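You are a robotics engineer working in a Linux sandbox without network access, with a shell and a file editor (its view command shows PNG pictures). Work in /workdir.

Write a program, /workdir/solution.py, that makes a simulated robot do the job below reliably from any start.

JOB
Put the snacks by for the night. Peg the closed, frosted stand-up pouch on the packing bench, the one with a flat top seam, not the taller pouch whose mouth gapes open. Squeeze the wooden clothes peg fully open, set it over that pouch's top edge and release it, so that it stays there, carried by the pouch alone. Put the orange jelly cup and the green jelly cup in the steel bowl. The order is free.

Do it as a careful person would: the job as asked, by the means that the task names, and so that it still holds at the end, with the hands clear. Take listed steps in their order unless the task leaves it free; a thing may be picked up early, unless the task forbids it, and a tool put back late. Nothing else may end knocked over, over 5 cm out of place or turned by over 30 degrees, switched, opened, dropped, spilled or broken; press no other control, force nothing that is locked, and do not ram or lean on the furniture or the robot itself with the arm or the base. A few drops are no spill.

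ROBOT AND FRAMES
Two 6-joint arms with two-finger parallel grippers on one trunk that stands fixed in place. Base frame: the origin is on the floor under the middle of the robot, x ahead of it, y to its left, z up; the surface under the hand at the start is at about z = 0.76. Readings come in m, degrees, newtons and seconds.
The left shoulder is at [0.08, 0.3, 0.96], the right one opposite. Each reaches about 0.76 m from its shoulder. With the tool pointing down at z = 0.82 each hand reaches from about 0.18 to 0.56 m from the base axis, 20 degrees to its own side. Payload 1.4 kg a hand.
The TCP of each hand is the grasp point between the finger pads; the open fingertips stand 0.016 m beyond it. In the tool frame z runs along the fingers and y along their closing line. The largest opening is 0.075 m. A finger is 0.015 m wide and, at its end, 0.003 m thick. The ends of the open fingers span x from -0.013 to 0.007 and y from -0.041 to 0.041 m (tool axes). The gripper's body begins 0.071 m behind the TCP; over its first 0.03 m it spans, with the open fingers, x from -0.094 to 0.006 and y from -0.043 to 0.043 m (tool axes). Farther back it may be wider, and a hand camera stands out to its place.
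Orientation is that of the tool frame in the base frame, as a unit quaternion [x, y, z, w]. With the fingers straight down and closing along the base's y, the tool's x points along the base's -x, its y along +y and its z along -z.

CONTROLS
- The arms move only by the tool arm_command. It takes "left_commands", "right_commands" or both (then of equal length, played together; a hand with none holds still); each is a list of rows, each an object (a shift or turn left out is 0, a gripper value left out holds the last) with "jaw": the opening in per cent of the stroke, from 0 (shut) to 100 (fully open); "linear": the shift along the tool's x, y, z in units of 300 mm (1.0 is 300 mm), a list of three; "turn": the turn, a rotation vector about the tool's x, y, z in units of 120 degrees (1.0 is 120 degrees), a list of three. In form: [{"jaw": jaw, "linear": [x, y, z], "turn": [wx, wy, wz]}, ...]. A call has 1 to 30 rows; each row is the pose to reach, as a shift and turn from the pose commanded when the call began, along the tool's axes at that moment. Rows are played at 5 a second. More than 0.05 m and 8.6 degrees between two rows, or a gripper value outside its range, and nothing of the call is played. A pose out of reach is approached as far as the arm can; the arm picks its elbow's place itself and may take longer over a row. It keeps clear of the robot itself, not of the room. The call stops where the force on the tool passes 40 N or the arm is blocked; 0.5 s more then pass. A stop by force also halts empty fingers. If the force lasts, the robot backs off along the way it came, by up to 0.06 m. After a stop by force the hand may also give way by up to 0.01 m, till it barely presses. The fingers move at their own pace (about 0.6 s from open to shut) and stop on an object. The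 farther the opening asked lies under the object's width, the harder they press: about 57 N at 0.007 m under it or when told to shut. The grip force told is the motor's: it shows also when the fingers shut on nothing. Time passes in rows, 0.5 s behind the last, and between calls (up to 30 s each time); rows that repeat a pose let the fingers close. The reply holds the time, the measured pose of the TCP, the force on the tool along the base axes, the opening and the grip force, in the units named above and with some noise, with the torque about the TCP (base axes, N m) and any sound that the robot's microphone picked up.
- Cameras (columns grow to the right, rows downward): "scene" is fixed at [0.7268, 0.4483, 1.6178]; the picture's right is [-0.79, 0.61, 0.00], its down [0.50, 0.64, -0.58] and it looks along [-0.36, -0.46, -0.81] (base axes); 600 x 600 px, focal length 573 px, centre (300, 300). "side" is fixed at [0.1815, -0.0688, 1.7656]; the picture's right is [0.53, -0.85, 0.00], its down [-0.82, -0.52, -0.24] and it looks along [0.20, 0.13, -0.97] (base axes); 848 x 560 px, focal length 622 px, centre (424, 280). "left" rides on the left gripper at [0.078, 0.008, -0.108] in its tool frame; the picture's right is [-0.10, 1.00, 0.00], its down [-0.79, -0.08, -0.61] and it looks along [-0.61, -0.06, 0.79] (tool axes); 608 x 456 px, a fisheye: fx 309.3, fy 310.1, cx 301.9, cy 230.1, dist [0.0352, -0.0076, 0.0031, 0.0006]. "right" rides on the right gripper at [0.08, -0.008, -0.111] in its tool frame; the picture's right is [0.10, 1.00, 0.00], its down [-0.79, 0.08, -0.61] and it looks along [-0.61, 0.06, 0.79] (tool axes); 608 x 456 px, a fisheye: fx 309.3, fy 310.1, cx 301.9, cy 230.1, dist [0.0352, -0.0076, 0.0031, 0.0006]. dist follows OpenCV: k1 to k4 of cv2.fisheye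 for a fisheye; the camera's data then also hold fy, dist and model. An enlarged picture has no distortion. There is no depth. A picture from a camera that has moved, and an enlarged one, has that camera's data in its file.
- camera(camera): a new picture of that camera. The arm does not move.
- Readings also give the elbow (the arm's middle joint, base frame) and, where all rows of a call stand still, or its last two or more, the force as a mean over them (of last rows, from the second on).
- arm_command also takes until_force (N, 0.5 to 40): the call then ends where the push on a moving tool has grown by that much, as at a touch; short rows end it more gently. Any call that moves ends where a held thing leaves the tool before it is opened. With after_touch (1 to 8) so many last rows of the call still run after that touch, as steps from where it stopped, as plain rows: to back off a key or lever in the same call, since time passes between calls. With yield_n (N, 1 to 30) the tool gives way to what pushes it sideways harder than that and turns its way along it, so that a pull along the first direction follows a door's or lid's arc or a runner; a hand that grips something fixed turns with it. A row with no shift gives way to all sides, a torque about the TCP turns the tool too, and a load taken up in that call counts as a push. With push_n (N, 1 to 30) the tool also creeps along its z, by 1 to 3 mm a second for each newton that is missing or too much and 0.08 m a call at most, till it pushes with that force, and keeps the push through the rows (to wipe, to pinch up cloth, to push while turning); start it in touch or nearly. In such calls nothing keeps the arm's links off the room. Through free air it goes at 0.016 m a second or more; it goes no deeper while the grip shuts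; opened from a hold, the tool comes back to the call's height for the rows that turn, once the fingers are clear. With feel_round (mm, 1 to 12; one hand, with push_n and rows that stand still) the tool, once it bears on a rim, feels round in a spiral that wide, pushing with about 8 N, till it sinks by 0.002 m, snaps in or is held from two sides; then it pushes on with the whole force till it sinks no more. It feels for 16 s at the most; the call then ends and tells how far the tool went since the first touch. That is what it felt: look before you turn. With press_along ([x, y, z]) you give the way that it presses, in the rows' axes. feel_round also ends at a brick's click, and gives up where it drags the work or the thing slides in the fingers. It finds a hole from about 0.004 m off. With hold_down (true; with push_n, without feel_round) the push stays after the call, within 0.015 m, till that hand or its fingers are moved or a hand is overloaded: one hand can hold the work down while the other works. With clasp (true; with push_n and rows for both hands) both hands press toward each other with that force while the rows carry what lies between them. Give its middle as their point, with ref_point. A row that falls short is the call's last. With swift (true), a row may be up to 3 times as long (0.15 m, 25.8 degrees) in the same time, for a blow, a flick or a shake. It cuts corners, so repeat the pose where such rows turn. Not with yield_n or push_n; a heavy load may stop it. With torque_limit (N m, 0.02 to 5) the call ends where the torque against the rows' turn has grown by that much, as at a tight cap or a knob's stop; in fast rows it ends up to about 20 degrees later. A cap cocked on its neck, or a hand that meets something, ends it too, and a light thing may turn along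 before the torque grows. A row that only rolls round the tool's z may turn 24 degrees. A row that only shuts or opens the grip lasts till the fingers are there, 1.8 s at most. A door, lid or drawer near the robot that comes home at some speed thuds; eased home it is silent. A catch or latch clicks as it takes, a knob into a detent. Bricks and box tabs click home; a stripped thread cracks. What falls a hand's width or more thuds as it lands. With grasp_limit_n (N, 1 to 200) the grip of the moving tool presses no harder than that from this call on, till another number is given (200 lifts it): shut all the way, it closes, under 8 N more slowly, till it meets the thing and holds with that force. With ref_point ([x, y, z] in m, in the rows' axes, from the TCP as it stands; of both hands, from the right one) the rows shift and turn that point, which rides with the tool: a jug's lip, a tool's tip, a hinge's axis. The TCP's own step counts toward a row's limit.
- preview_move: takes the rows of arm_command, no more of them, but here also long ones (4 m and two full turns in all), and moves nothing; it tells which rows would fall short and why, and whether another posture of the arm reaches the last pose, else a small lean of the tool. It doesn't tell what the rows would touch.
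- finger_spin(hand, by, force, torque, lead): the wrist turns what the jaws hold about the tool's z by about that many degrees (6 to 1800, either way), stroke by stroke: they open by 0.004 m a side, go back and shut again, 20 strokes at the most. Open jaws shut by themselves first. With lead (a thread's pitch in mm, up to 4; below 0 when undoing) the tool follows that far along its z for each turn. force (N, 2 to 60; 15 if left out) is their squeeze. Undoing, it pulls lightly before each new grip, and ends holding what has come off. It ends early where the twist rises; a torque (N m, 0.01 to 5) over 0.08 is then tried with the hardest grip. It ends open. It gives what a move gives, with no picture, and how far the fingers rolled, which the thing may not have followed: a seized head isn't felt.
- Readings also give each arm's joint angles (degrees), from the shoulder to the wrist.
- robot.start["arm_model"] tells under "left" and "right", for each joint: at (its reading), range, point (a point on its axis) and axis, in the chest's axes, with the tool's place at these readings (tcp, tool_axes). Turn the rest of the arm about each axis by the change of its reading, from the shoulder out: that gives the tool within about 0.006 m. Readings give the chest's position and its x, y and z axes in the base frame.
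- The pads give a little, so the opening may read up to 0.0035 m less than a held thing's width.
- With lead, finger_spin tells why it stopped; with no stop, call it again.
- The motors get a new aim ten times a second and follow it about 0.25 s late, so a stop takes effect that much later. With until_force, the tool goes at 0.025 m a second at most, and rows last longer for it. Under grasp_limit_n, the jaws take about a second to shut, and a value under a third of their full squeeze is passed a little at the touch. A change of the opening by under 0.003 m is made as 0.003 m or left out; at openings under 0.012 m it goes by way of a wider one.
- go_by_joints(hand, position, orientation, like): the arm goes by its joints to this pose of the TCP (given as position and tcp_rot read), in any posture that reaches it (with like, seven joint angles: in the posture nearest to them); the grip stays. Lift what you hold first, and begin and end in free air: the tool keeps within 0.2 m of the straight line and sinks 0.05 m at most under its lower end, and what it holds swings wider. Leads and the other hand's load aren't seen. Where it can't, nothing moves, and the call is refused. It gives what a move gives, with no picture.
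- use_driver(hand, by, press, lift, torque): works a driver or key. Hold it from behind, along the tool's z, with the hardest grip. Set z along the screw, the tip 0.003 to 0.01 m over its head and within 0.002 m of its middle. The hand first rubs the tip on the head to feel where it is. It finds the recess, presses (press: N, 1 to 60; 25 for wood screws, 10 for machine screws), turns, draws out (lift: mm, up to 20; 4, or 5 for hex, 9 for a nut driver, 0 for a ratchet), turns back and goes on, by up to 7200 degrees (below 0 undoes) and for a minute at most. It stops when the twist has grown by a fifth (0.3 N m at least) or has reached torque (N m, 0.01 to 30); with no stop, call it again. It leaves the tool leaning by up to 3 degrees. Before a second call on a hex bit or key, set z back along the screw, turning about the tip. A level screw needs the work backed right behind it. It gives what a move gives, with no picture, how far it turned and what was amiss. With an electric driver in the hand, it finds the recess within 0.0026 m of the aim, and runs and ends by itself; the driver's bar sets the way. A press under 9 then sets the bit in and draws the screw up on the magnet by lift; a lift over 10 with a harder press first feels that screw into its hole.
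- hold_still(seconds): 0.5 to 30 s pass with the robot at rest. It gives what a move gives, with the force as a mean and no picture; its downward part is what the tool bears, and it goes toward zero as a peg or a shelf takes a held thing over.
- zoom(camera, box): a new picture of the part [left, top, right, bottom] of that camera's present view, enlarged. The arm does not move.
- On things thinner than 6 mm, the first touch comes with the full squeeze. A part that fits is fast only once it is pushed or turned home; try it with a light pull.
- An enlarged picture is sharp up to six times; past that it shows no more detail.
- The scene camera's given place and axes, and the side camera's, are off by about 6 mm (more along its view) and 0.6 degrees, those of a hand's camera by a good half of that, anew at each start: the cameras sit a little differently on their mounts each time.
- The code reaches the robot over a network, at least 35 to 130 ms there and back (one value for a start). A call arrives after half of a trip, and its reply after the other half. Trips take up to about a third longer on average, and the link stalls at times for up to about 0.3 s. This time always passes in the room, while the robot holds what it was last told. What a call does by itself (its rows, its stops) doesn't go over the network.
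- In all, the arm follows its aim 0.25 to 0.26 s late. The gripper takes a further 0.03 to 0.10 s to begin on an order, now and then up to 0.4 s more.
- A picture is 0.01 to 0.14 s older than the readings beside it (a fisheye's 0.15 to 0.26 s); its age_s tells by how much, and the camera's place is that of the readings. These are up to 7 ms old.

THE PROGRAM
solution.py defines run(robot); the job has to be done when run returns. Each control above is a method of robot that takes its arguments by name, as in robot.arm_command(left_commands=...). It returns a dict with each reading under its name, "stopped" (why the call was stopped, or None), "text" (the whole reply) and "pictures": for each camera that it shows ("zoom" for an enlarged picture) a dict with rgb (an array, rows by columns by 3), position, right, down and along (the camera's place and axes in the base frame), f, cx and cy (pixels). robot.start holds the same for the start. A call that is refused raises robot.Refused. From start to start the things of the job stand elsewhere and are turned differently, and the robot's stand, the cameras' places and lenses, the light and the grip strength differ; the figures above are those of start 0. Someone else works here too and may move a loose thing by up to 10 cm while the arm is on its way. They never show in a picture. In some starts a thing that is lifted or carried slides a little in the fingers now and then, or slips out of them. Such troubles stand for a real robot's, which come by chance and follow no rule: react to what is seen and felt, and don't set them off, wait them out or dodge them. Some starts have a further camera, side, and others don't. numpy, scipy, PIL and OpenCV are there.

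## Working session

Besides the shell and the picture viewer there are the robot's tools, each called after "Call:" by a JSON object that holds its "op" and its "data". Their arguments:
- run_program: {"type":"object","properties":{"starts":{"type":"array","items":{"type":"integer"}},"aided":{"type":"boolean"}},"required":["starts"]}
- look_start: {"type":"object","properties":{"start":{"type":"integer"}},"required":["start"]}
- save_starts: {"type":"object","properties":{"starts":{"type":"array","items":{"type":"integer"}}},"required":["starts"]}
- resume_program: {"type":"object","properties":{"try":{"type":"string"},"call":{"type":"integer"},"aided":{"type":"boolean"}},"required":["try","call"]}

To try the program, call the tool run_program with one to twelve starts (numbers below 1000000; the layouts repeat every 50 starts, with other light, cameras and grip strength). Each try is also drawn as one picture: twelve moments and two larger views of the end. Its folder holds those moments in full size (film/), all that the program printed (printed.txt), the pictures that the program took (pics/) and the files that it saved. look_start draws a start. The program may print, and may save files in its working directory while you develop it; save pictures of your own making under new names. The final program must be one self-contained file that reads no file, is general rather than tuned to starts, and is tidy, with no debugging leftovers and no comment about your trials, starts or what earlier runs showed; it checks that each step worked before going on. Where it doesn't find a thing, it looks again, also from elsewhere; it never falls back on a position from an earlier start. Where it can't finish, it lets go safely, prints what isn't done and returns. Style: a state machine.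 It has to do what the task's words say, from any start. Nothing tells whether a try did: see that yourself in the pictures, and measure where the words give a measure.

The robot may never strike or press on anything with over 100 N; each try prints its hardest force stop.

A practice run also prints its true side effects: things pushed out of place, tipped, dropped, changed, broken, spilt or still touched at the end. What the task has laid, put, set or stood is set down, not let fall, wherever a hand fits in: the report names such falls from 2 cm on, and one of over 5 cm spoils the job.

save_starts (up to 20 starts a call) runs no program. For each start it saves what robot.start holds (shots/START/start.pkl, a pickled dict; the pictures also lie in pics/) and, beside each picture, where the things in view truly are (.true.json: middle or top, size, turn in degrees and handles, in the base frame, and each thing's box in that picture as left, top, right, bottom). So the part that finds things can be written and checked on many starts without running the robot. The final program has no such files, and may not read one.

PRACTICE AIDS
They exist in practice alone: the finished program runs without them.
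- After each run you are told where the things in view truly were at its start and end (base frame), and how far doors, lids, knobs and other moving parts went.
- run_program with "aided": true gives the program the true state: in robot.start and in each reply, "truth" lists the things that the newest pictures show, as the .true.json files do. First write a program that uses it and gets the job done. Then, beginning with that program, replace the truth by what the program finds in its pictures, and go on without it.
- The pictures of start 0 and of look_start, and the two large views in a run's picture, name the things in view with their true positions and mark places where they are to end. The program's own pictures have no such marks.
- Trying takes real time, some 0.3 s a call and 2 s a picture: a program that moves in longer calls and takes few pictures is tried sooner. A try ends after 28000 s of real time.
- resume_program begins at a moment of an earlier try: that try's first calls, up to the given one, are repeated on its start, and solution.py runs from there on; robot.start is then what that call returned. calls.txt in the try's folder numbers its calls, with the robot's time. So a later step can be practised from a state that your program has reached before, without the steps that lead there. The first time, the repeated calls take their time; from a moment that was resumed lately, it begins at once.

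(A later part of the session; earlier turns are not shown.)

```bash
cd /workdir && cat st.sh lg.sh && cut -c1-190 runs/086_start69/log.txt | grep -v "fork" | head -120
```

```text
#!/bin/sh
# st.sh run: states, troubles and grips in one line each
grep -E "^\[|^[a-z]|STOP|grip .*\(0," runs/$1/log.txt | grep -vE "CHOOSE|PREPARE|LIFT|RECOVER|\(0, (3|28|14)\)|\(0,\)" | sed -E "s/ t=[0-9.]+//; s/\['.*'\]//; s/; the commanded.*//; s/ +/ /g; s/ F=.*//" | tr '\n' '|' | fold -w 4000; echo
#!/bin/sh
# lg.sh run from to [pattern to drop]
awk -v a=$2 -v b=$3 '{ if (match($0,/\[[0-9]+\]/)) n=substr($0,RSTART+1,RLENGTH-2)+0; if (n>=a && n<=b) print }' runs/$1/log.txt | grep -vE " side | scene |${4:-ZZZ}" | sed -E 's/ +/ /g; s/ttilt/tt/; s/ptilt/pt/' | cut -c1-${5:-170}
[0] t=0.0 PREPARE ['peg'] None
  [1] calibrate [-0.  -3.  -6.4]
  [3] calibrate [-1.9 -0.9 -2.7]
  [4] #1 right bowl q=1.00 at [ 712.3 -137.4  848.3] err [ 8.3 -5.4 -1.7] yaw -143.4 ttilt 0 intool [-262.1  216.3  294.3] up [-0.3 -0.2 57.3]
  [4] #2 right bowl q=0.74 at [ 699.6 -137.1  851.8] err [-4.4 -5.1  1.8] yaw -142.3 ttilt 0 intool [-250.8  215.6  287.5] up [ 0.2  0.4 57.3]
[4] t=5.1 CHOOSE ['peg'] None
  [5] #3 side bowl q=1.00 at [ 712.3 -137.3  848.7] err [ 8.3 -5.3 -1.3] yaw -143.4 ttilt 0
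  [6] #4 side pouch q=1.00 at [562.1 125.6 864.7] err [ 8.1 -6.4  0.2] yaw -0.2 ttilt 0
  [7] #5 side green q=1.00 at [442.5 -28.3 757.8] err [ 9.5 -6.3 -2.2] yaw -1.5 ttilt 0
  [8] #6 side orange q=0.97 at [367.6 125.9 758.4] err [ 9.6 -7.1 -1.6] yaw 117.1 ttilt 0
  [9] #7 side peg q=1.00 at [460.3  35.6 763.4] err [ 9.3 -6.4 -2.6] yaw -179.7 ttilt 0
[9] t=5.1 INSPECT ['peg'] None
  [9] choose_taker left
  [9] vantage left -0.36
  [9] vantage right -1.30
  [11] #8 side bowl q=1.00 at [ 712.3 -137.3  848.6] err [ 8.3 -5.3 -1.4] yaw -143.2 ttilt 0
  [12] #9 side pouch q=1.00 at [562.2 125.6 865.4] err [ 8.2 -6.4  0.9] yaw -0.3 ttilt 0
  [13] #10 side green q=1.00 at [442.5 -28.3 757.8] err [ 9.5 -6.3 -2.2] yaw -1.5 ttilt 0
  [14] #11 side peg q=1.00 at [460.3  35.5 763.2] err [ 9.3 -6.5 -2.8] yaw -179.8 ttilt 0
  [16] #12 scene orange q=1.00 at [369.5 133.3 763. ] err [11.5  0.3  3. ] yaw 118.0 ttilt 0
  [18] #13 left peg q=0.97 at [465.5  30.7 778. ] err [ 14.5 -11.3  12. ] yaw -176.6 ttilt 0 intool [-33.6  -9.1 189.1] up [ 5.7  0.9 57. ]
  [18] trim_cameras [ 5.2 -4.8  0. ]
[19] t=10.9 TAKE ['peg'] left
  [19] onto_bench left -3.14
  [19] onto_bench left -4.90
  [19] onto_bench right -1.31
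  [21] grip right (0.028,) -> 0.0281 F=0.0
  [23] #14 right peg q=0.94 at [451.2  51.9 767.7] err [0.2 9.9 1.7] yaw 1.8 ttilt 0 intool [-5.7 27.5 73.4] up [-1.6 -2.4 57.2]
  [23] #15 right peg q=0.95 at [451.1  51.7 767.9] err [0.1 9.7 1.9] yaw 1.8 ttilt 0 intool [-5.7 27.4 73.2] up [-1.5 -2.5 57.2]
  [24] line right left [-0.1 -0.1  0.8  0.5 -0.1  0.1] F=[-1.9, -2.8, 1.0] w=0.0281
  [25] #16 right peg q=1.00 at [451.7  52.  768.3] err [ 0.7 10.   2.3] yaw 1.7 ttilt 0 intool [-7.3  0.  71.8] up [-1.5  0.8 57.3]
  [25] #17 right peg q=1.00 at [451.8  52.1 768.1] err [ 0.8 10.1  2.1] yaw 1.7 ttilt 0 intool [-7.4  0.  72. ] up [-1.6  0.9 57.3]
  [26] line right left [-1.5 -1.5 -0.9 -0.  -0.1  0.2] F=[-3.8, -4.4, -0.2] w=0.0281
  [27] #18 right peg q=1.00 at [454.8  53.2 766.8] err [ 3.8 11.2  0.8] yaw 1.8 ttilt 0 intool [-10.4  -2.2  42.8] up [ 0.8 -2.2 57.3]
  [27] #19 right peg q=1.00 at [455.   53.3 766.6] err [ 4.  11.3  0.6] yaw 1.8 ttilt 0 intool [-10.6  -2.2  43.1] up [ 0.6 -2.5 57.2]
  [28] line right left [ 1.2 -0.3 -0.6 -0.2  0.  -0. ] F=[-7.8, -5.8, 0.5] w=0.0281
  [29] #20 right peg q=1.00 at [455.9  50.5 767.5] err [4.9 8.5 1.5] yaw 1.7 ttilt 0 intool [-4.2 -2.4 20. ] up [ 1.  -3.4 57.2]
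  [29] #21 right peg q=1.00 at [455.9  50.5 767.5] err [4.9 8.5 1.5] yaw 1.7 ttilt 0 intool [-4.2 -2.4 20. ] up [ 1.  -3.3 57.2]
  [30] line right left [-1.  -0.4 -3.7  0.1  0.1  0.1] F=[4.9, 5.1, -1.4] w=0.0281
  [31] #22 right peg q=1.00 at [452.6  48.4 769.4] err [1.6 6.4 3.4] yaw 1.6 ttilt 0 intool [-3.3  0.2 14.6] up [-1.1 -0.4 57.3]
  [31] #23 right peg q=1.00 at [452.6  48.4 769.4] err [1.6 6.4 3.4] yaw 1.6 ttilt 0 intool [-3.3  0.2 14.6] up [-1.1 -0.4 57.3]
  [32] line right left [ 0.1 -0.   0.3 -0.1  0.1 -0. ] F=[5.5, 4.2, -0.6] w=0.0281
  [33] #24 right peg q=1.00 at [450.8  49.7 769.8] err [-0.2  7.7  3.8] yaw 1.8 ttilt 0 intool [-5.2  2.1 20.8] up [-0.8 -0.6 57.3]
  [33] #25 right peg q=1.00 at [451.2  50.  769.4] err [0.2 8.  3.4] yaw 1.8 ttilt 0 intool [-5.5  2.2 21.3] up [-1.1 -0.4 57.3]
[33] t=36.4 LIFT ['peg'] right
  [34] grip right (0, 200) -> 0.009 F=50.1
  [35] line right left [-2.6  1.2 -1.8 -0.1 -0.6  0.1] F=[0.9, 0.0, -2.5] w=0.009
[35] t=40.4 RELAY ['peg'] right
  [35] onto_bench right -4.93
  [38] line right left [-0.5  0.7  0.8 -0.3 -0.2  0.1] F=[-1.2, 0.5, 4.0] w=0.009
  [39] line right left [ 2.2  6.3  0.2 -1.2  0.5 -0.7] F=[-1.8, 0.1, 5.1] w=0.009
  [40] line right left [ 2.4  6.5 -0.8 -1.3  0.4 -0.1] F=[-2.2, -1.1, 6.2] w=0.009
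  [41] grip right (0.021,) -> 0.0207 F=0.0
  [42] line right left [ 2.2 -2.7 -2.1  0.7  0.8 -0.4] F=[2.0, -0.6, -2.6] w=0.0207
  [43] line right left [ -6.4 -11.8   0.5   2.4  -1.1   1.5] F=[2.0, -0.3, -3.8] w=0.0207
[44] t=66.5 CHOOSE ['peg'] right
  [45] #26 side bowl q=1.00 at [ 717.5 -142.1  848.7] err [ 13.5 -10.1  -1.3] yaw -143.4 ttilt 0
  [46] #27 side pouch q=1.00 at [567.4 120.8 865.4] err [ 13.4 -11.2   0.9] yaw -0.2 ttilt 0
  [47] #28 side green q=1.00 at [365.1 -65.3 757.5] err [ 15.1 -11.3  -2.5] yaw -4.2 ttilt 0
  [48] #29 side orange q=0.97 at [372.8 121.2 758.2] err [ 14.8 -11.8  -1.8] yaw 117.4 ttilt 0
  [49] #30 side peg q=0.73 at [ 443.3 -203.   758.8] err [ 12.3 -10.   -9.2] yaw 178.4 ttilt 90
[49] t=66.5 INSPECT ['peg'] right
  [49] choose_taker left
  [49] vantage left -0.49
  [49] vantage right -0.52
  [51] #31 side bowl q=1.00 at [ 717.4 -142.1  848.7] err [ 13.4 -10.1  -1.3] yaw -143.6 ttilt 0
  [52] #32 side pouch q=1.00 at [567.4 120.8 864.9] err [ 13.4 -11.2   0.4] yaw -0.2 ttilt 0
  [53] #33 side green q=0.83 at [365.2 -65.3 758.2] err [ 15.2 -11.3  -1.8] yaw -5.0 ttilt 0
  [54] #34 side orange q=0.94 at [372.7 121.2 758. ] err [ 14.7 -11.8  -2. ] yaw 117.0 ttilt 0
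  [55] #35 side peg q=0.75 at [ 444.3 -203.4  759. ] err [ 13.3 -10.4  -9. ] yaw -179.9 ttilt 90
  [57] #36 left peg q=0.86 at [ 428.8 -221.5  788.7] err [ -2.2 -28.5  20.7] yaw -176.6 ttilt 90 intool [-39.8 -24.5 176.2] up [-0.6 -1.6 57.3]
  [57] trim_cameras [ -2.6 -13.8   0. ]
[58] t=73.1 TAKE ['peg'] left
  [58] onto_bench right -2.90
  [58] onto_bench right -3.43
  [60] grip right (0.028,) -> 0.0277 F=0.0
  [62] #37 right peg q=1.00 at [ 430.9 -179.1  760.3] err [-0.1 13.9 -7.7] yaw 2.9 ttilt 90 intool [-59.6  14.1  82.9] up [ 5.7 56.8  5.2]
  [62] #38 right peg q=1.00 at [ 431.2 -177.3  758.7] err [ 0.2 15.7 -9.3] yaw 2.7 ttilt 90 intool [-61.1  14.3  84.8] up [ 4.7 56.9  4.8]
  [63] line right left [-1.1 -1.9 -0.3  0.2  0.2  0.2] F=[-3.8, -1.8, 0.4] w=0.0277
  [64] #39 right peg q=0.99 at [ 432.1 -178.6  758.2] err [ 1.1 14.4 -9.8] yaw 1.9 ttilt 90 intool [-19.8  -2.   70.9] up [ 2.6 57.2 -0.7]
  [64] #40 right peg q=0.99 at [ 431.9 -179.3  759.2] err [ 0.9 13.7 -8.8] yaw 1.9 ttilt 90 intool [-19.3  -2.   69.8] up [ 3.1 57.2 -0.3]
  [65] line right left [ 0.7  1.5  1.6 -0.4  0.4 -0.3] F=[0.0, -0.7, 2.1] w=0.0277
  [66] #41 right peg q=0.98 at [ 430.7 -182.1  763.3] err [-0.3 10.9 -4.7] yaw 2.5 ttilt 90 intool [-15.6   1.8  34.1] up [ 5.  57.1 -0.1]
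  [66] #42 right peg q=1.00 at [ 429.9 -184.8  764.4] err [-1.1  8.2 -3.6] yaw 2.4 ttilt 90 intool [-13.1   1.7  32.5] up [ 2.9 57.2  0.3]
  [67] line right left [ 0.8  2.2 -0.1 -0.1 -0.   0.2] F=[-0.2, 0.6, 1.3] w=0.0277
  [68] #43 right peg q=0.99 at [ 430.1 -185.5  763.3] err [-0.9  7.5 -4.7] yaw 2.3 ttilt 90 intool [-17.8   1.8  19. ] up [ 2.4 57.2  1.7]
  [68] #44 right peg q=0.99 at [ 430.  -185.5  763.4] err [-1.   7.5 -4.6] yaw 2.3 ttilt 90 intool [-17.8   1.8  18.9] up [ 2.4 57.2  1.7]
  [69] line right left [ 0.8 -1.1 -0.2  0.1 -0.1 -0.2] F=[4.0, 0.2, 0.7] w=0.0277
  [70] #45 right peg q=0.99 at [ 429.7 -186.   764.7] err [-1.3  7.  -3.3] yaw 2.2 ttilt 90 intool [-18.4  -0.5  16.2] up [ 2.1 57.3  0.9]
  [70] #46 right peg q=0.99 at [ 430.  -185.2  764.5] err [-1.   7.8 -3.5] yaw 2.2 ttilt 90 intool [-19.2  -0.5  16.6] up [ 2.7 57.2  0.9]
[70] t=97.7 LIFT ['peg'] right
  [71] grip right (0, 200) -> 0.0109 F=49.9
  [72] line right left [-3.5 -3.1 -3.9  0.9 -0.6  0.2] F=[0.9, 0.4, -2.4] w=0.0109
[72] t=101.7 RELAY ['peg'] right
  [72] onto_bench right -3.33
  [74] line right left [-0.9 -1.5  1.5 -0.1  0.3 -0.3] F=[-1.6, 0.7, 1.8] w=0.0109
  [75] line right left [ 0.9 -0.4  0.9 -0.   0.   0.1] F=[-0.1, -0.6, 1.8] w=0.0109
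  [76] line right left [ 1.4  0.1  5.4 -0.1 -0.1  0. ] F=[-1.8, -1.4, 6.3] w=0.0109
  [77] grip right (0.021,) -> 0.0207 F=0.0
  [78] line right left [-2.   0.3 -5.2  0.2 -0.1  0.1] F=[2.1, 0.4, -1.0] w=0.0211
  [79] line right left [-0.1 -0.8 -0.4  0.1 -0.2 -0.1] F=[0.2, 0.5, -2.4] w=0.0211
[80] t=116.2 CHOOSE ['peg'] right
  [81] #47 side bowl q=1.00 at [ 709.7 -151.2  848.6] err [  5.7 -19.2  -1.4] yaw -143.2 ttilt 0
  [82] #48 side pouch q=1.00 at [559.6 111.8 864.9] err [  5.6 -20.2   0.4] yaw -0.2 ttilt 0
  [83] #49 side green q=1.00 at [357.4 -74.3 757.9] err [  7.4 -20.3  -2.1] yaw -5.7 ttilt 0
  [84] #50 side orange q=0.97 at [365.  112.1 758.2] err [  7.  -20.9  -1.8] yaw 117.2 ttilt 0
  [85] #51 side peg q=0.82 at [ 391.8 -237.8  760.8] err [  5.8 -18.8  -7.2] yaw 179.9 ttilt 90
[85] t=116.2 INSPECT ['peg'] right
  [85] choose_taker left
  [85] vantage left -0.63
  [85] vantage right -0.59
  [87] #52 side bowl q=1.00 at [ 709.6 -151.1  848.7] err [  5.6 -19.1  -1.3] yaw -143.4 ttilt 0
  [88] #53 side pouch q=1.00 at [559.6 111.8 864.9] err [  5.6 -20.2   0.4] yaw -0.2 ttilt 0
  [89] #54 side green q=1.00 at [357.4 -74.3 758.1] err [  7.4 -20.3  -1.9] yaw -5.2 ttilt 0
  [90] #55 side orange q=0.94 at [365.  112.1 757.9] err [  7.  -20.9  -2.1] yaw 117.0 ttilt 0
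  [92] #56 scene peg q=0.89 at [ 378.9 -250.8  833.8] err [ -7.1 -31.8  65.8] yaw 179.0 ttilt 90
  [94] #57 left peg q=0.86 at [ 382.  -247.2  783.7] err [ -4.  -28.2  15.7] yaw -178.1 ttilt 90 intool [ -6.6 -19.5 126.1] up [-1.5  5.2 57. ]
  [94] trim_cameras [ -1.5 -12.6   0. ]
[95] t=122.9 TAKE ['peg'] left
  [95] onto_bench right -5.29
```

```bash
cd /workdir && cut -c1-190 runs/086_start69/log.txt | grep -E "^\[|^[a-z]|onto_bench|side peg|trim|grip|side green" | sed -n 30,200p | cut -c1-130; cat t17.py
```

```text
[70] t=97.7 LIFT ['peg'] right
  [71] grip right (0, 200) -> 0.0109 F=49.9
[72] t=101.7 RELAY ['peg'] right
  [72] onto_bench right -3.33
  [77] grip right (0.021,) -> 0.0207 F=0.0
[80] t=116.2 CHOOSE ['peg'] right
  [83] #49 side green q=1.00 at [357.4 -74.3 757.9] err [  7.4 -20.3  -2.1] yaw -5.7 ttilt 0
  [85] #51 side peg q=0.82 at [ 391.8 -237.8  760.8] err [  5.8 -18.8  -7.2] yaw 179.9 ttilt 90
[85] t=116.2 INSPECT ['peg'] right
  [89] #54 side green q=1.00 at [357.4 -74.3 758.1] err [  7.4 -20.3  -1.9] yaw -5.2 ttilt 0
  [94] trim_cameras [ -1.5 -12.6   0. ]
[95] t=122.9 TAKE ['peg'] left
  [95] onto_bench right -5.29
  [95] onto_bench right -3.05
  [97] grip right (0.028,) -> 0.0281 F=0.1
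[108] t=148.0 LIFT ['peg'] right
  [109] grip right (0, 200) -> 0.0109 F=49.9
[110] t=152.1 RELAY ['peg'] right
  [110] onto_bench right -3.81
  [116] grip right (0.021,) -> 0.0207 F=0.0
[119] t=167.8 CHOOSE ['peg'] right
  [122] #70 side green q=1.00 at [358.4 -73.2 757.6] err [  8.4 -19.2  -2.4] yaw -4.1 ttilt 0
  [124] #72 side peg q=0.73 at [ 433.4 -201.9  757.7] err [  6.4 -18.9 -10.3] yaw 179.9 ttilt 90
[124] t=167.8 INSPECT ['peg'] right
  [128] #75 side green q=0.79 at [358.5 -73.1 758.3] err [  8.5 -19.1  -1.7] yaw -4.6 ttilt 0
  [128] #76 side green q=0.79 at [362.1 -70.1 779.3] err [ 12.1 -16.1  19.3] yaw 172.5 ttilt 0
  [128] #77 side green q=0.52 at [358.8 -72.5 783.8] err [  8.8 -18.5  23.8] yaw -164.4 ttilt 0
  [128] #78 side green q=0.45 at [357.6 -74.5 771.1] err [  7.6 -20.5  11.1] yaw -140.7 ttilt 0
  [128] #79 side green q=0.48 at [359.  -76.4 765.8] err [  9.  -22.4   5.8] yaw -88.8 ttilt 0
  [128] #80 side green q=0.50 at [361.  -75.5 772.6] err [ 11.  -21.5  12.6] yaw -64.9 ttilt 0
  [128] #81 side green q=0.46 at [365.6 -69.3 771.4] err [ 15.6 -15.3  11.4] yaw -20.0 ttilt 0
  [128] #82 side green q=0.73 at [362.5 -69.4 774.5] err [ 12.5 -15.4  14.5] yaw 40.2 ttilt 0
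  [128] #83 side green q=0.43 at [361.3 -65.9 769.7] err [ 11.3 -11.9   9.7] yaw 106.5 ttilt 0
  [128] #84 side green q=0.37 at [360.4 -65.  770.4] err [ 10.4 -11.   10.4] yaw 124.9 ttilt 0
  [130] #86 side peg q=0.76 at [ 432.6 -201.2  759.3] err [  5.6 -18.2  -8.7] yaw 178.3 ttilt 90
[133] t=174.4 TAKE ['peg'] left
  [133] onto_bench right -1.01
  [133] onto_bench right -4.63
  [135] grip right (0.028,) -> 0.0281 F=0.1
take: the peg is not where it was
[137] t=191.2 RECOVER ['peg'] right
[138] t=197.3 CHOOSE ['peg'] right
  [141] #92 side green q=1.00 at [358.4 -73.1 757.9] err [  8.4 -19.1  -2.1] yaw -5.7 ttilt 0
  [143] #94 side peg q=0.76 at [ 432.6 -201.2  759.2] err [  5.6 -18.2  -8.8] yaw 178.3 ttilt 90
[143] t=197.3 INSPECT ['peg'] right
  [147] #97 side green q=0.83 at [358.5 -73.1 758.3] err [  8.5 -19.1  -1.7] yaw -2.8 ttilt 0
  [149] #99 side peg q=0.83 at [ 442.8 -176.2  844.8] err [15.8  6.8 76.8] yaw -179.8 ttilt 90
[152] t=203.9 TAKE ['peg'] left
  [152] onto_bench right -1.48
  [152] onto_bench right -3.24
  [154] grip right (0.028,) -> 0.0281 F=0.1
take: the right arm cannot reach
[156] t=218.5 RECOVER ['peg'] right
[157] t=224.3 CHOOSE ['peg'] right
  [160] #105 side green q=1.00 at [358.4 -73.1 757.8] err [  8.4 -19.1  -2.2] yaw -5.7 ttilt 0
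  [162] #107 side peg q=0.73 at [ 433.5 -201.8  758. ] err [  6.5 -18.8 -10. ] yaw 180.0 ttilt 90
[162] t=224.3 INSPECT ['peg'] right
  [166] #110 side green q=0.83 at [358.5 -73.1 758.4] err [  8.5 -19.1  -1.6] yaw -4.9 ttilt 0
  [168] #112 side peg q=0.76 at [ 432.5 -201.2  759.2] err [  5.5 -18.2  -8.8] yaw 178.3 ttilt 90
  [170] trim_cameras [ -3.5 -15.3   0. ]
[171] t=230.8 TAKE ['peg'] left
  [171] onto_bench right -2.01
  [171] onto_bench right -3.98
  [173] grip right (0.028,) -> 0.0281 F=0.0
take: the right arm cannot reach
[175] t=245.4 RECOVER ['peg'] right
[176] t=251.4 CHOOSE ['peg'] right
  [179] #118 side green q=1.00 at [356.4 -75.8 757.8] err [  6.4 -21.8  -2.2] yaw -4.1 ttilt 0
  [181] #120 side peg q=0.83 at [ 440.8 -178.9  844.7] err [13.8  4.1 76.7] yaw -179.8 ttilt 90
[181] t=251.4 INSPECT ['peg'] right
  [186] #124 side peg q=0.83 at [ 440.8 -178.8  844.9] err [13.8  4.2 76.9] yaw -179.8 ttilt 90
[190] t=258.0 TAKE ['peg'] left
  [190] onto_bench right -2.41
  [190] onto_bench right -4.61
  [192] grip right (0.028,) -> 0.0281 F=0.0
take: the right arm cannot reach
[194] t=272.6 RECOVER ['peg'] right
[195] t=278.2 CHOOSE ['peg'] right
  [198] #130 side green q=1.00 at [356.4 -75.8 757.6] err [  6.4 -21.8  -2.4] yaw -4.2 ttilt 0
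  [200] #132 side peg q=0.83 at [ 440.9 -178.7  845.2] err [13.9  4.3 77.2] yaw -179.9 ttilt 90
[200] t=278.2 INSPECT ['peg'] right
  [205] #136 side peg q=0.83 at [ 440.8 -178.9  844.6] err [13.8  4.1 76.6] yaw -179.8 ttilt 90
[209] t=284.8 TAKE ['peg'] left
  [209] onto_bench right -3.36
  [209] onto_bench right -12.74
  [211] grip right (0.028,) -> 0.0281 F=0.1
take: the peg is not where it was
[213] t=298.9 RECOVER ['peg'] right
[214] t=305.1 CHOOSE ['peg'] right
  [217] #142 side green q=1.00 at [356.4 -75.8 757.6] err [  6.4 -21.8  -2.4] yaw -4.2 ttilt 0
  [219] #144 side peg q=0.83 at [ 440.9 -178.8  845.1] err [13.9  4.2 77.1] yaw -179.9 ttilt 90
[219] t=305.1 INSPECT ['peg'] right
  [224] #148 side peg q=0.83 at [ 440.8 -178.8  844.7] err [13.8  4.2 76.7] yaw -179.8 ttilt 90
[228] t=311.6 TAKE ['peg'] left
  [228] onto_bench right -2.75
  [228] onto_bench right -3.09
  [230] grip right (0.028,) -> 0.0281 F=0.1
take: the peg is not where it was
[232] t=325.5 RECOVER ['peg'] right
[233] t=330.8 CHOOSE ['peg'] right
  [236] #154 side green q=1.00 at [356.4 -75.8 757.6] err [  6.4 -21.8  -2.4] yaw -4.2 ttilt 0
  [238] #156 side peg q=0.76 at [ 430.6 -203.9  759. ] err [  3.6 -20.9  -9. ] yaw 178.3 ttilt 90
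[238] t=330.8 INSPECT ['peg'] right
  [242] #159 side green q=0.83 at [356.5 -75.7 758.3] err [  6.5 -21.7  -1.7] yaw -4.3 ttilt 0
  [244] #161 side peg q=0.84 at [ 440.9 -178.7  845.4] err [13.9  4.3 77.4] yaw -179.8 ttilt 90
[247] t=337.6 TAKE ['peg'] left
  [247] onto_bench right -3.84
  [247] onto_bench right -2.70
  [249] grip right (0.028,) -> 0.0281 F=0.0
[258] t=359.8 LIFT ['peg'] right
  [259] grip right (0, 200) -> 0.0109 F=49.7
[260] t=363.6 RELAY ['peg'] right
  [260] onto_bench right -3.84
  [266] grip right (0.021,) -> 0.0211 F=0.1
[269] t=379.5 CHOOSE ['peg'] right
  [272] #173 side green q=1.00 at [356.4 -75.8 757.6] err [  6.4 -21.8  -2.4] yaw -4.3 ttilt 0
  [274] #175 side peg q=0.83 at [ 427.3 -182.7  844.8] err [15.3  4.3 76.8] yaw 179.7 ttilt 90
[274] t=379.5 INSPECT ['peg'] right
  [278] #178 side green q=0.53 at [356.5 -75.7 757.8] err [  6.5 -21.7  -2.2] yaw -5.2 ttilt 0
  [278] #179 side green q=0.54 at [360.6 -71.9 780.4] err [ 10.6 -17.9  20.4] yaw 146.9 ttilt 0
  [278] #180 side green q=0.67 at [353.5 -78.3 752.4] err [  3.5 -24.3  -7.6] yaw 158.3 ttilt 0
  [278] #181 side green q=0.67 at [353.  -78.8 749.3] err [  3.  -24.8 -10.7] yaw -136.0 ttilt 0
  [278] #182 side green q=0.68 at [354.8 -77.5 759.1] err [  4.8 -23.5  -0.9] yaw -94.5 ttilt 0
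  [278] #183 side green q=0.40 at [371.9 -71.4 766.9] err [ 21.9 -17.4   6.9] yaw -85.1 ttilt 0
  [278] #184 side green q=0.37 at [366.8 -71.6 768.5] err [ 16.8 -17.6   8.5] yaw -30.0 ttilt 0
  [278] #185 side green q=0.37 at [364.3 -70.1 772.8] err [ 14.3 -16.1  12.8] yaw 52.8 ttilt 0
  [278] #186 side green q=0.37 at [365.8 -64.3 767.6] err [ 15.8 -10.3   7.6] yaw 116.1 ttilt 0
  [278] #187 side green q=0.27 at [355.1 -70.6 764.2] err [  5.1 -16.6   4.2] yaw 92.0 ttilt 0
  [280] #189 side peg q=0.83 at [ 427.3 -182.6  844.8] err [15.3  4.4 76.8] yaw 179.7 ttilt 90
[284] t=385.9 TAKE ['peg'] left
  [284] onto_bench right -5.68
  [286] grip right (0.028,) -> 0.0281 F=0.1
[294] t=408.5 LIFT ['peg'] right
  [295] grip right (0, 200) -> 0.0109 F=50.0
[296] t=412.7 RELAY ['peg'] right
  [296] onto_bench right -5.20
  [302] grip right (0.021,) -> 0.0211 F=0.2
[305] t=427.5 CHOOSE ['peg'] right
  [308] #201 side green q=1.00 at [356.4 -75.8 757.8] err [  6.4 -21.8  -2.2] yaw -5.7 ttilt 0
  [310] #203 side peg q=0.83 at [ 422.7 -178.9  844.8] err [15.7  4.1 76.8] yaw -180.0 ttilt 90
[310] t=427.5 INSPECT ['peg'] right
  [315] #207 side peg q=0.86 at [ 411.5 -201.1  766.7] err [  4.5 -18.1  -1.3] yaw 179.9 ttilt 90
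  [318] trim_cameras [ -3.3 -16.9   0. ]
[319] t=433.5 TAKE ['peg'] left
  [319] onto_bench right -3.41
  [321] grip right (0.028,) -> 0.0281 F=0.0
[331] t=455.6 LIFT ['peg'] right
  [332] grip right (0, 200) -> 0.0109 F=50.0
[333] t=459.9 GIVE_UP ['peg'] right
  [333] onto_bench right -7.55
  [340] grip right (0.021,) -> 0.0211 F=0.1
[343] t=476.8 CHOOSE [] right
from t12 import *
class R: Refused = KeyError
def wide(a, w): a.link.readings[a.name + '_width'] = w
for s in map(int, sys.argv[1:]):
    L, P = setup(s); t0 = time.time()
    J = Job.__new__(Job); J.plan, J.places, J.arms, J.steps = P, P.places, L.arms, 3
    o = f'{s:2}'
    for c in CUPS: del P.places[c]
    J.task = 'peg'; J.choose_taker(); o += f' {J.taker.name}'
    for k in range(4):
        a, t = J.choose_grasp()
        if t is None: o += ' NONE'; break
        g = between_pads(inverse(t) @ P.places['peg']); a.held = Held('peg', g); wide(a, 0.009); gm = J.direct_grasp(P.places['peg'])[1]; del P.places['peg']
        if at(inverse(g) @ shift(z=0.011))[X] < -0.008:
            m, seat = P.onto_pouch(a, g)
            o += f' pinch {gm:.1f} grip {at(g) * 1000} pouch {m:.1f}' + (f' along {at(seat)[0] * 1000:.0f} tip {seat[Y, X] * 57:.0f}/{seat[X, X] * 57:.0f}' if seat is not None else ''); break
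        m, t = J.relay_pose(a, g)
        if t is None: o += ' NOWHERE'; break
        P.places['peg'] = settle('peg', t @ g); q, sl = a.solve(t)
        o += f' tip({a.name[0]} {m:.1f} at {at(P.places["peg"])[:2] * 1000} sl {sl:.0f} cl {P.clearance(a, q, 0.02, ("bench", "peg")) * 1000:.0f} tz {t[2, 2]:.2f})'; a.held = None
    print(o, round(time.time() - t0, 1))
```

View /workdir/runs/086_start69/film.png

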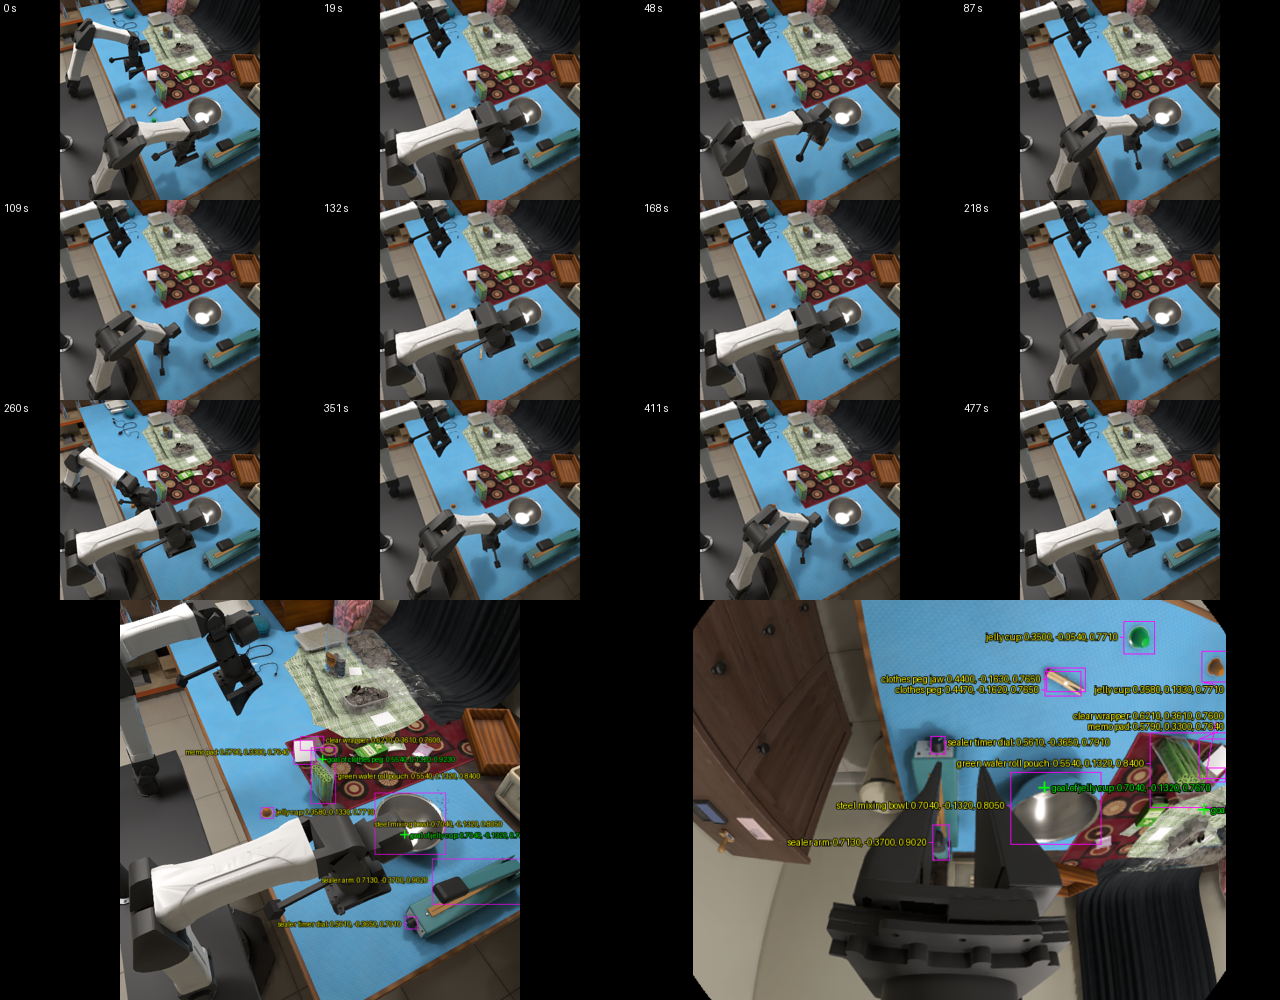

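```bash
cd /workdir && cat x_rel.py; echo ------; cat x_slip.py; ls runs | tail -12; for r in 087 088 089; do echo == $r; cat runs/${r}_*/printed.txt | cut -c1-200 | head -70; done
```

```text
np.set_printoptions(precision=1, suppress=True, linewidth=200)
def run(robot):
    class L:
        readings = robot.start
        def move(s, **k):
            s.readings = robot.arm_command(**k); return s.readings['stopped']
    link = L(); name = 'left' if robot.start['left_width'] < 0.012 else 'right'
    arm = Arm(link, name); M = shift(0.017, 0, 0.025) @ turn(Y, -30) @ MOUTH
    def show(tag):
        r = link.readings; T = robot.camera(camera='scene')['truth']
        j = [t for t in T if t['name'] == 'clothes peg jaw']; p = [t for t in T if 'pouch' in t['name'] and 'green' in t['name']]
        print(tag, r['time'], at(arm.tool @ M) * 1000, arm.width, r[name + '_grasp_force'], j and (j[0]['pivot'], j[0]['now']), p and p[0].get('tilt'))
    e = np.eye(6)
    def go(stations, n=5):
        aim = arm.solve(arm.command)[0]
        arm.play(arm.frames(through([aim + s for s in [np.zeros(6), *stations]], n)[1:])[-1])
    go([-4.5 * e[1]])
    z = lambda: at(arm.tool @ M)[Z] * 1000
    still = lambda n=3: [arm.command] * n
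    J = lambda: np.array(link.readings[name + '_joint angles'])
    tests = {
      'same200': lambda f: arm.play(still(), 0, grasp_limit_n=200),
      'jaw only': lambda f: arm.play(still(), 0),
      'limit only': lambda f: arm.play(still(), None, grasp_limit_n=f),
      'one row': lambda f: arm.play(still(1), 0, grasp_limit_n=f),
      'both': lambda f: arm.play(still(), 0, grasp_limit_n=f)}
    for tag, t in tests.items():
        for k in range(3):
            go([-2.8 * e[1], -1.4 * e[1], 0 * e[1]]); z0 = z(); o = []; q = arm.joints; w = []; t0 = link.readings['time']
            for f in (28, 14, 6, 28, 200):
                t(f); o.append(z() - z0); w.append(arm.width * 1000)
            print(tag, np.array(o), 'dq', np.round((arm.joints - q) * 100).astype(int), np.array(w), round(link.readings['time'] - t0, 1))
------

np.set_printoptions(precision=1, suppress=True, linewidth=200)
def run(robot):
    class L:
        readings = robot.start
        def move(s, **k):
            s.readings = robot.arm_command(**k); return s.readings['stopped']
    link = L(); arm = Arm(link, 'left')
    def show(tag):
        T = robot.camera(camera='left').get('truth', [])
        j = [t for t in T if t['name'] == 'clothes peg jaw']; p = [t for t in T if t['name'] == 'clothes peg']
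        print(tag, link.readings['time'], arm.width, link.readings['left_grasp_force'], *([carry(inverse(arm.tool), [j[0]['pivot']])[0] * 1000, j[0]['now'], p[0]['tilt']] if j and p else []), at(arm.tool) * 1000)
    arm.grip(0, FORCE); show('grip')
    print(arm.line(shift(z=0.03) @ arm.tool @ shift(z=-0.015))); show('lift')
    a = arm.joints; b = np.array([57.2, 34.3, 85.7, 44.0, 116.1, -80.5]); c = b + [-10, -15, -5, 0, 0, 30]
    for goal in (b, c):
        s = arm.follow([goal], 0.7); show(f'go {s}')
        if s: return
    arm.grip(0); show('squeeze')
    for f in (14, 6, 4, 3, 2):
        arm.grip(0, f); show(f'ease {f}')
    for goal in (b, c):
        s = arm.follow([goal], 0.7); show(f'go {s}')
        if s: return
    arm.grip(0); show('squeeze')
    arm.grip(0, 3); show('ease at once')
    arm.grip(0); show('squeeze')
082_start14
083_start14
084_start14
085_start14
086_start14
086_start17
086_start18
086_start69
087_start14
088_start14
089_start14
090_start10
== 087
start 188.7 [589.5 115.  922.3] 0.0079 54.0 ([0.596, 0.107, 0.953], 12.0) 0
28 190.1 [590.  115.  922.5] 0.0083 29.1 ([0.596, 0.106, 0.954], 12.0) 0
14 191.5 [589.7 114.8 918.3] 0.0094 17.9 ([0.596, 0.107, 0.949], 8.3) 0
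6 192.9 [589.7 114.9 918.3] 0.0097 7.4 ([0.596, 0.107, 0.949], 7.8) 0
3 194.3 [589.7 114.9 918.3] 0.0101 5.9 ([0.597, 0.107, 0.949], 7.7) 0
open 195.7 [589.9 114.9 918.4] 0.0209 0.1 ([0.594, 0.106, 0.949], 5.7) 0
== 088
0 0 964.0 [0.1 0.1 0.  0.  0. ]
0 0 963.9 [ 0.  -0.1 -0.1 -0.1 -0.2]
0 0 966.8 [-1.8 -1.9 -2.  -2.1 -2.2]
0 0 962.2 [0.3 0.3 0.3 0.3 0.3]
0 0 963.1 [-0.1 -0.2 -0.3 -0.3 -0.4]
0 0 966.0 [-0.2 -0.3 -0.4 -0.5 -0.8]
0 1 963.1 [-2.1 -3.3 -3.4 -3.5 -3.4]
0 1 962.8 [ 0.2 -5.7 -0.9 -7.3 -3.7]
0 1 962.2 [ 0.6  0.2 -2.2 -1.7 -1.6]
0 1 964.3 [-1.3 -7.1 -5.3 -5.4 -6. ]
0 1 964.1 [-2.  -3.8 -4.4 -5.2 -4.6]
0 1 964.5 [-0.3 -0.6 -3.  -4.7 -4.6]
0.5 0 963.3 [-1.9 -1.7 -1.6 -1.6 -1.5 -1.5]
0.5 0 964.0 [0.9 0.5 0.5 0.5 0.5 0.4]
0.5 0 961.9 [2.7 2.7 2.8 2.8 2.8 2.8]
0.5 0 961.7 [1.3 1.3 1.3 1.4 1.4 1.4]
0.5 0 965.3 [0.7 0.5 0.4 0.4 0.3 0.3]
0.5 0 964.5 [-0.3 -0.3 -0.2 -0.2 -0.2 -0.2]
0.5 1 962.1 [3.5 2.4 1.8 2.2 3.2 2.7]
0.5 1 963.2 [0.5 0.  0.  0.  0.4 0.5]
0.5 1 962.9 [1.3 1.2 1.3 1.7 1.  0.9]
0.5 1 963.7 [-3.7 -5.9 -6.4 -7.2 -6.8 -6.7]
0.5 1 965.9 [ 0.7 -4.  -3.  -1.2 -2.8 -3. ]
0.5 1 964.1 [1.4 0.4 0.3 1.1 0.2 0.3]
== 089
same200 [ 0.   0.  -0.1 -0.1 -0.2] dq [ 0 -3 10 -7  0  0] [7.9 7.9 7.9 7.9 7.9] 6.0
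same200 [0.1 0.1 0.1 0.1 0. ] dq [ 0  4 -8  4  0  0] [7.9 7.9 7.9 7.9 7.9] 5.8
same200 [0.1 0.1 0.  0.  0. ] dq [ 0  5 -8  4  0  0] [7.9 7.9 7.9 7.9 7.9] 5.9
jaw only [-0. -0. -0. -0. -0.] dq [-6  3 -6 -2  7  4] [7.9 7.9 7.9 7.9 7.9] 6.0
jaw only [-0.2 -0.3 -0.4 -0.5 -0.7] dq [-1  7 -2 10  1 -8] [7.9 7.9 7.9 7.9 7.9] 5.9
jaw only [-0.1 -0.3 -0.4 -0.5 -0.4] dq [  0 -14  37 -30   1  13] [7.9 7.9 7.9 7.9 8.3] 5.9
limit only [-0.1 -3.9 -3.2 -3.2 -3.2] dq [-2 29 12 -7 -2 -9] [ 8.3  9.7 11.2  6.1  5.8] 6.1
limit only [-0.3 -3.  -1.6 -6.2 -8.3] dq [ -2  89 -11  36  -2  -1] [6.1 6.5 7.2 6.1 5.8] 6.2
limit only [ 0.3 -0.1 -1.6 -5.  -1.9] dq [  -5   84 -121   84   -5    2] [6.1 6.5 7.9 6.1 5.8] 6.0
one row [-1.6 -3.8 -4.  -4.  -4.5] dq [ -6  31  41 -48   3  18] [6.1 6.1 7.2 6.1 5.8] 6.5
one row [-1.3 -1.7 -3.8 -6.5 -2.9] dq [  4  17  27 -21   8  17] [6.1 6.1 7.2 6.1 5.8] 6.0
one row [-0.2 -0.3 -1.3 -2.4 -2.4] dq [   2   74 -100   82    0    3] [5.8 5.8 6.8 5.8 5.4] 5.1
both [-0.5 -0.6 -0.6 -1.2 -1.1] dq [  2  64 -97  64 -15  -7] [5.8 5.8 6.8 5.8 5.4] 5.9
both [-0.1 -2.  -1.6 -4.  -4.2] dq [ -7  28  36 -15 -22  -2] [5.8 5.8 6.8 5.8 5. ] 5.9
both [-0.7 -0.7 -1.1 -3.7 -3.4] dq [ -6  79 -80  56  -7 -13] [5.8 5.8 6.5 5.8 5. ] 5.9
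```

```bash
cd /workdir && grep -nE "for f in|grasp_limit|limit=" e*.py exp_head.py | cut -c1-170 | head -50; ls runs | tr '\n' ' '
```

```text
e15.py:4:        o = robot.arm_command(left_commands=[{'jaw': jaw / 0.75}] * n, **({'grasp_limit_n': f} if f else {}))
e15.py:8:        return robot.arm_command(right_commands=[{'jaw': jaw / 0.75}] * 3, grasp_limit_n=f)
e15.py:12:        for f in then: L(0, f)
e19.py:8:        r = robot.arm_command(**{f'{h}_commands': [{'jaw': 100 * w / 0.075}] * 3}, grasp_limit_n=f); st['r'] = r
exp_head.py:81:    for f in limits:
exp_head.py:82:        o = robot.arm_command(left_commands=[{'jaw': 0}] * 3, grasp_limit_n=f)
exp_head.py:103:    for f in limits:
exp_head.py:104:        o = robot.arm_command(left_commands=[{'jaw': 0}] * 3, grasp_limit_n=f)
exp_head.py:110:    o = robot.arm_command(left_commands=[{'jaw': 0}] * 3, grasp_limit_n=5)
exp_head.py:111:    o = robot.arm_command(left_commands=[{'jaw': 0}] * 3, grasp_limit_n=28)
exp_head.py:81:    for f in limits:
exp_head.py:82:        o = robot.arm_command(left_commands=[{'jaw': 0}] * 3, grasp_limit_n=f)
exp_head.py:103:    for f in limits:
exp_head.py:104:        o = robot.arm_command(left_commands=[{'jaw': 0}] * 3, grasp_limit_n=f)
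exp_head.py:110:    o = robot.arm_command(left_commands=[{'jaw': 0}] * 3, grasp_limit_n=5)
exp_head.py:111:    o = robot.arm_command(left_commands=[{'jaw': 0}] * 3, grasp_limit_n=28)
002_start0 003_start0 004_start0 005_start0 006_start0 006_start6 007_start0 007_start13 007_start15 007_start18 007_start2 007_start3 007_start4 007_start7 008_start0 008_start1 009_start0 010_start0 011_start0 012_start0 013_start0 014_start0 015_start0 016_start0 017_start0 018_start0 019_start0 020_start0 021_start0 022_start0 023_start0 024_start0 025_start0 026_start0 027_start0 028_start0 029_start0 030_start0 031_start0 032_start0 033_start0 034_start0 035_start0 036_start0 037_start0 038_start0 039_start0 040_start0 041_start0 042_start0 043_start0 044_start0 045_start0 046_start0 047_start0 048_start0 049_start14 049_start2 049_start4 049_start6 050_start2 051_start2 052_start0 052_start2 053_start0 053_start14 053_start2 053_start5 054_start0 055_start0 056_start3 057_start0 058_start0 059_start0 059_start16 059_start4 061_start4 062_start4 063_start4 064_start0 065_start4 066_start0 067_start0 067_start13 067_start4 068_start13 068_start4 069_start1 069_start13 069_start19 069_start7 070_start1 070_start19 070_start2 070_start3 071_start19 071_start2 071_start5 071_start6 072_start6 073_start6 074_start6 075_start15 075_start6 075_start8 075_start9 076_start15 077_start15 078_start9 079_start14 079_start15 079_start19 080_start14 081_start14 082_start14 083_start14 084_start14 085_start14 086_start14 086_start17 086_start18 086_start69 087_start14 088_start14 089_start14 090_start10 
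```

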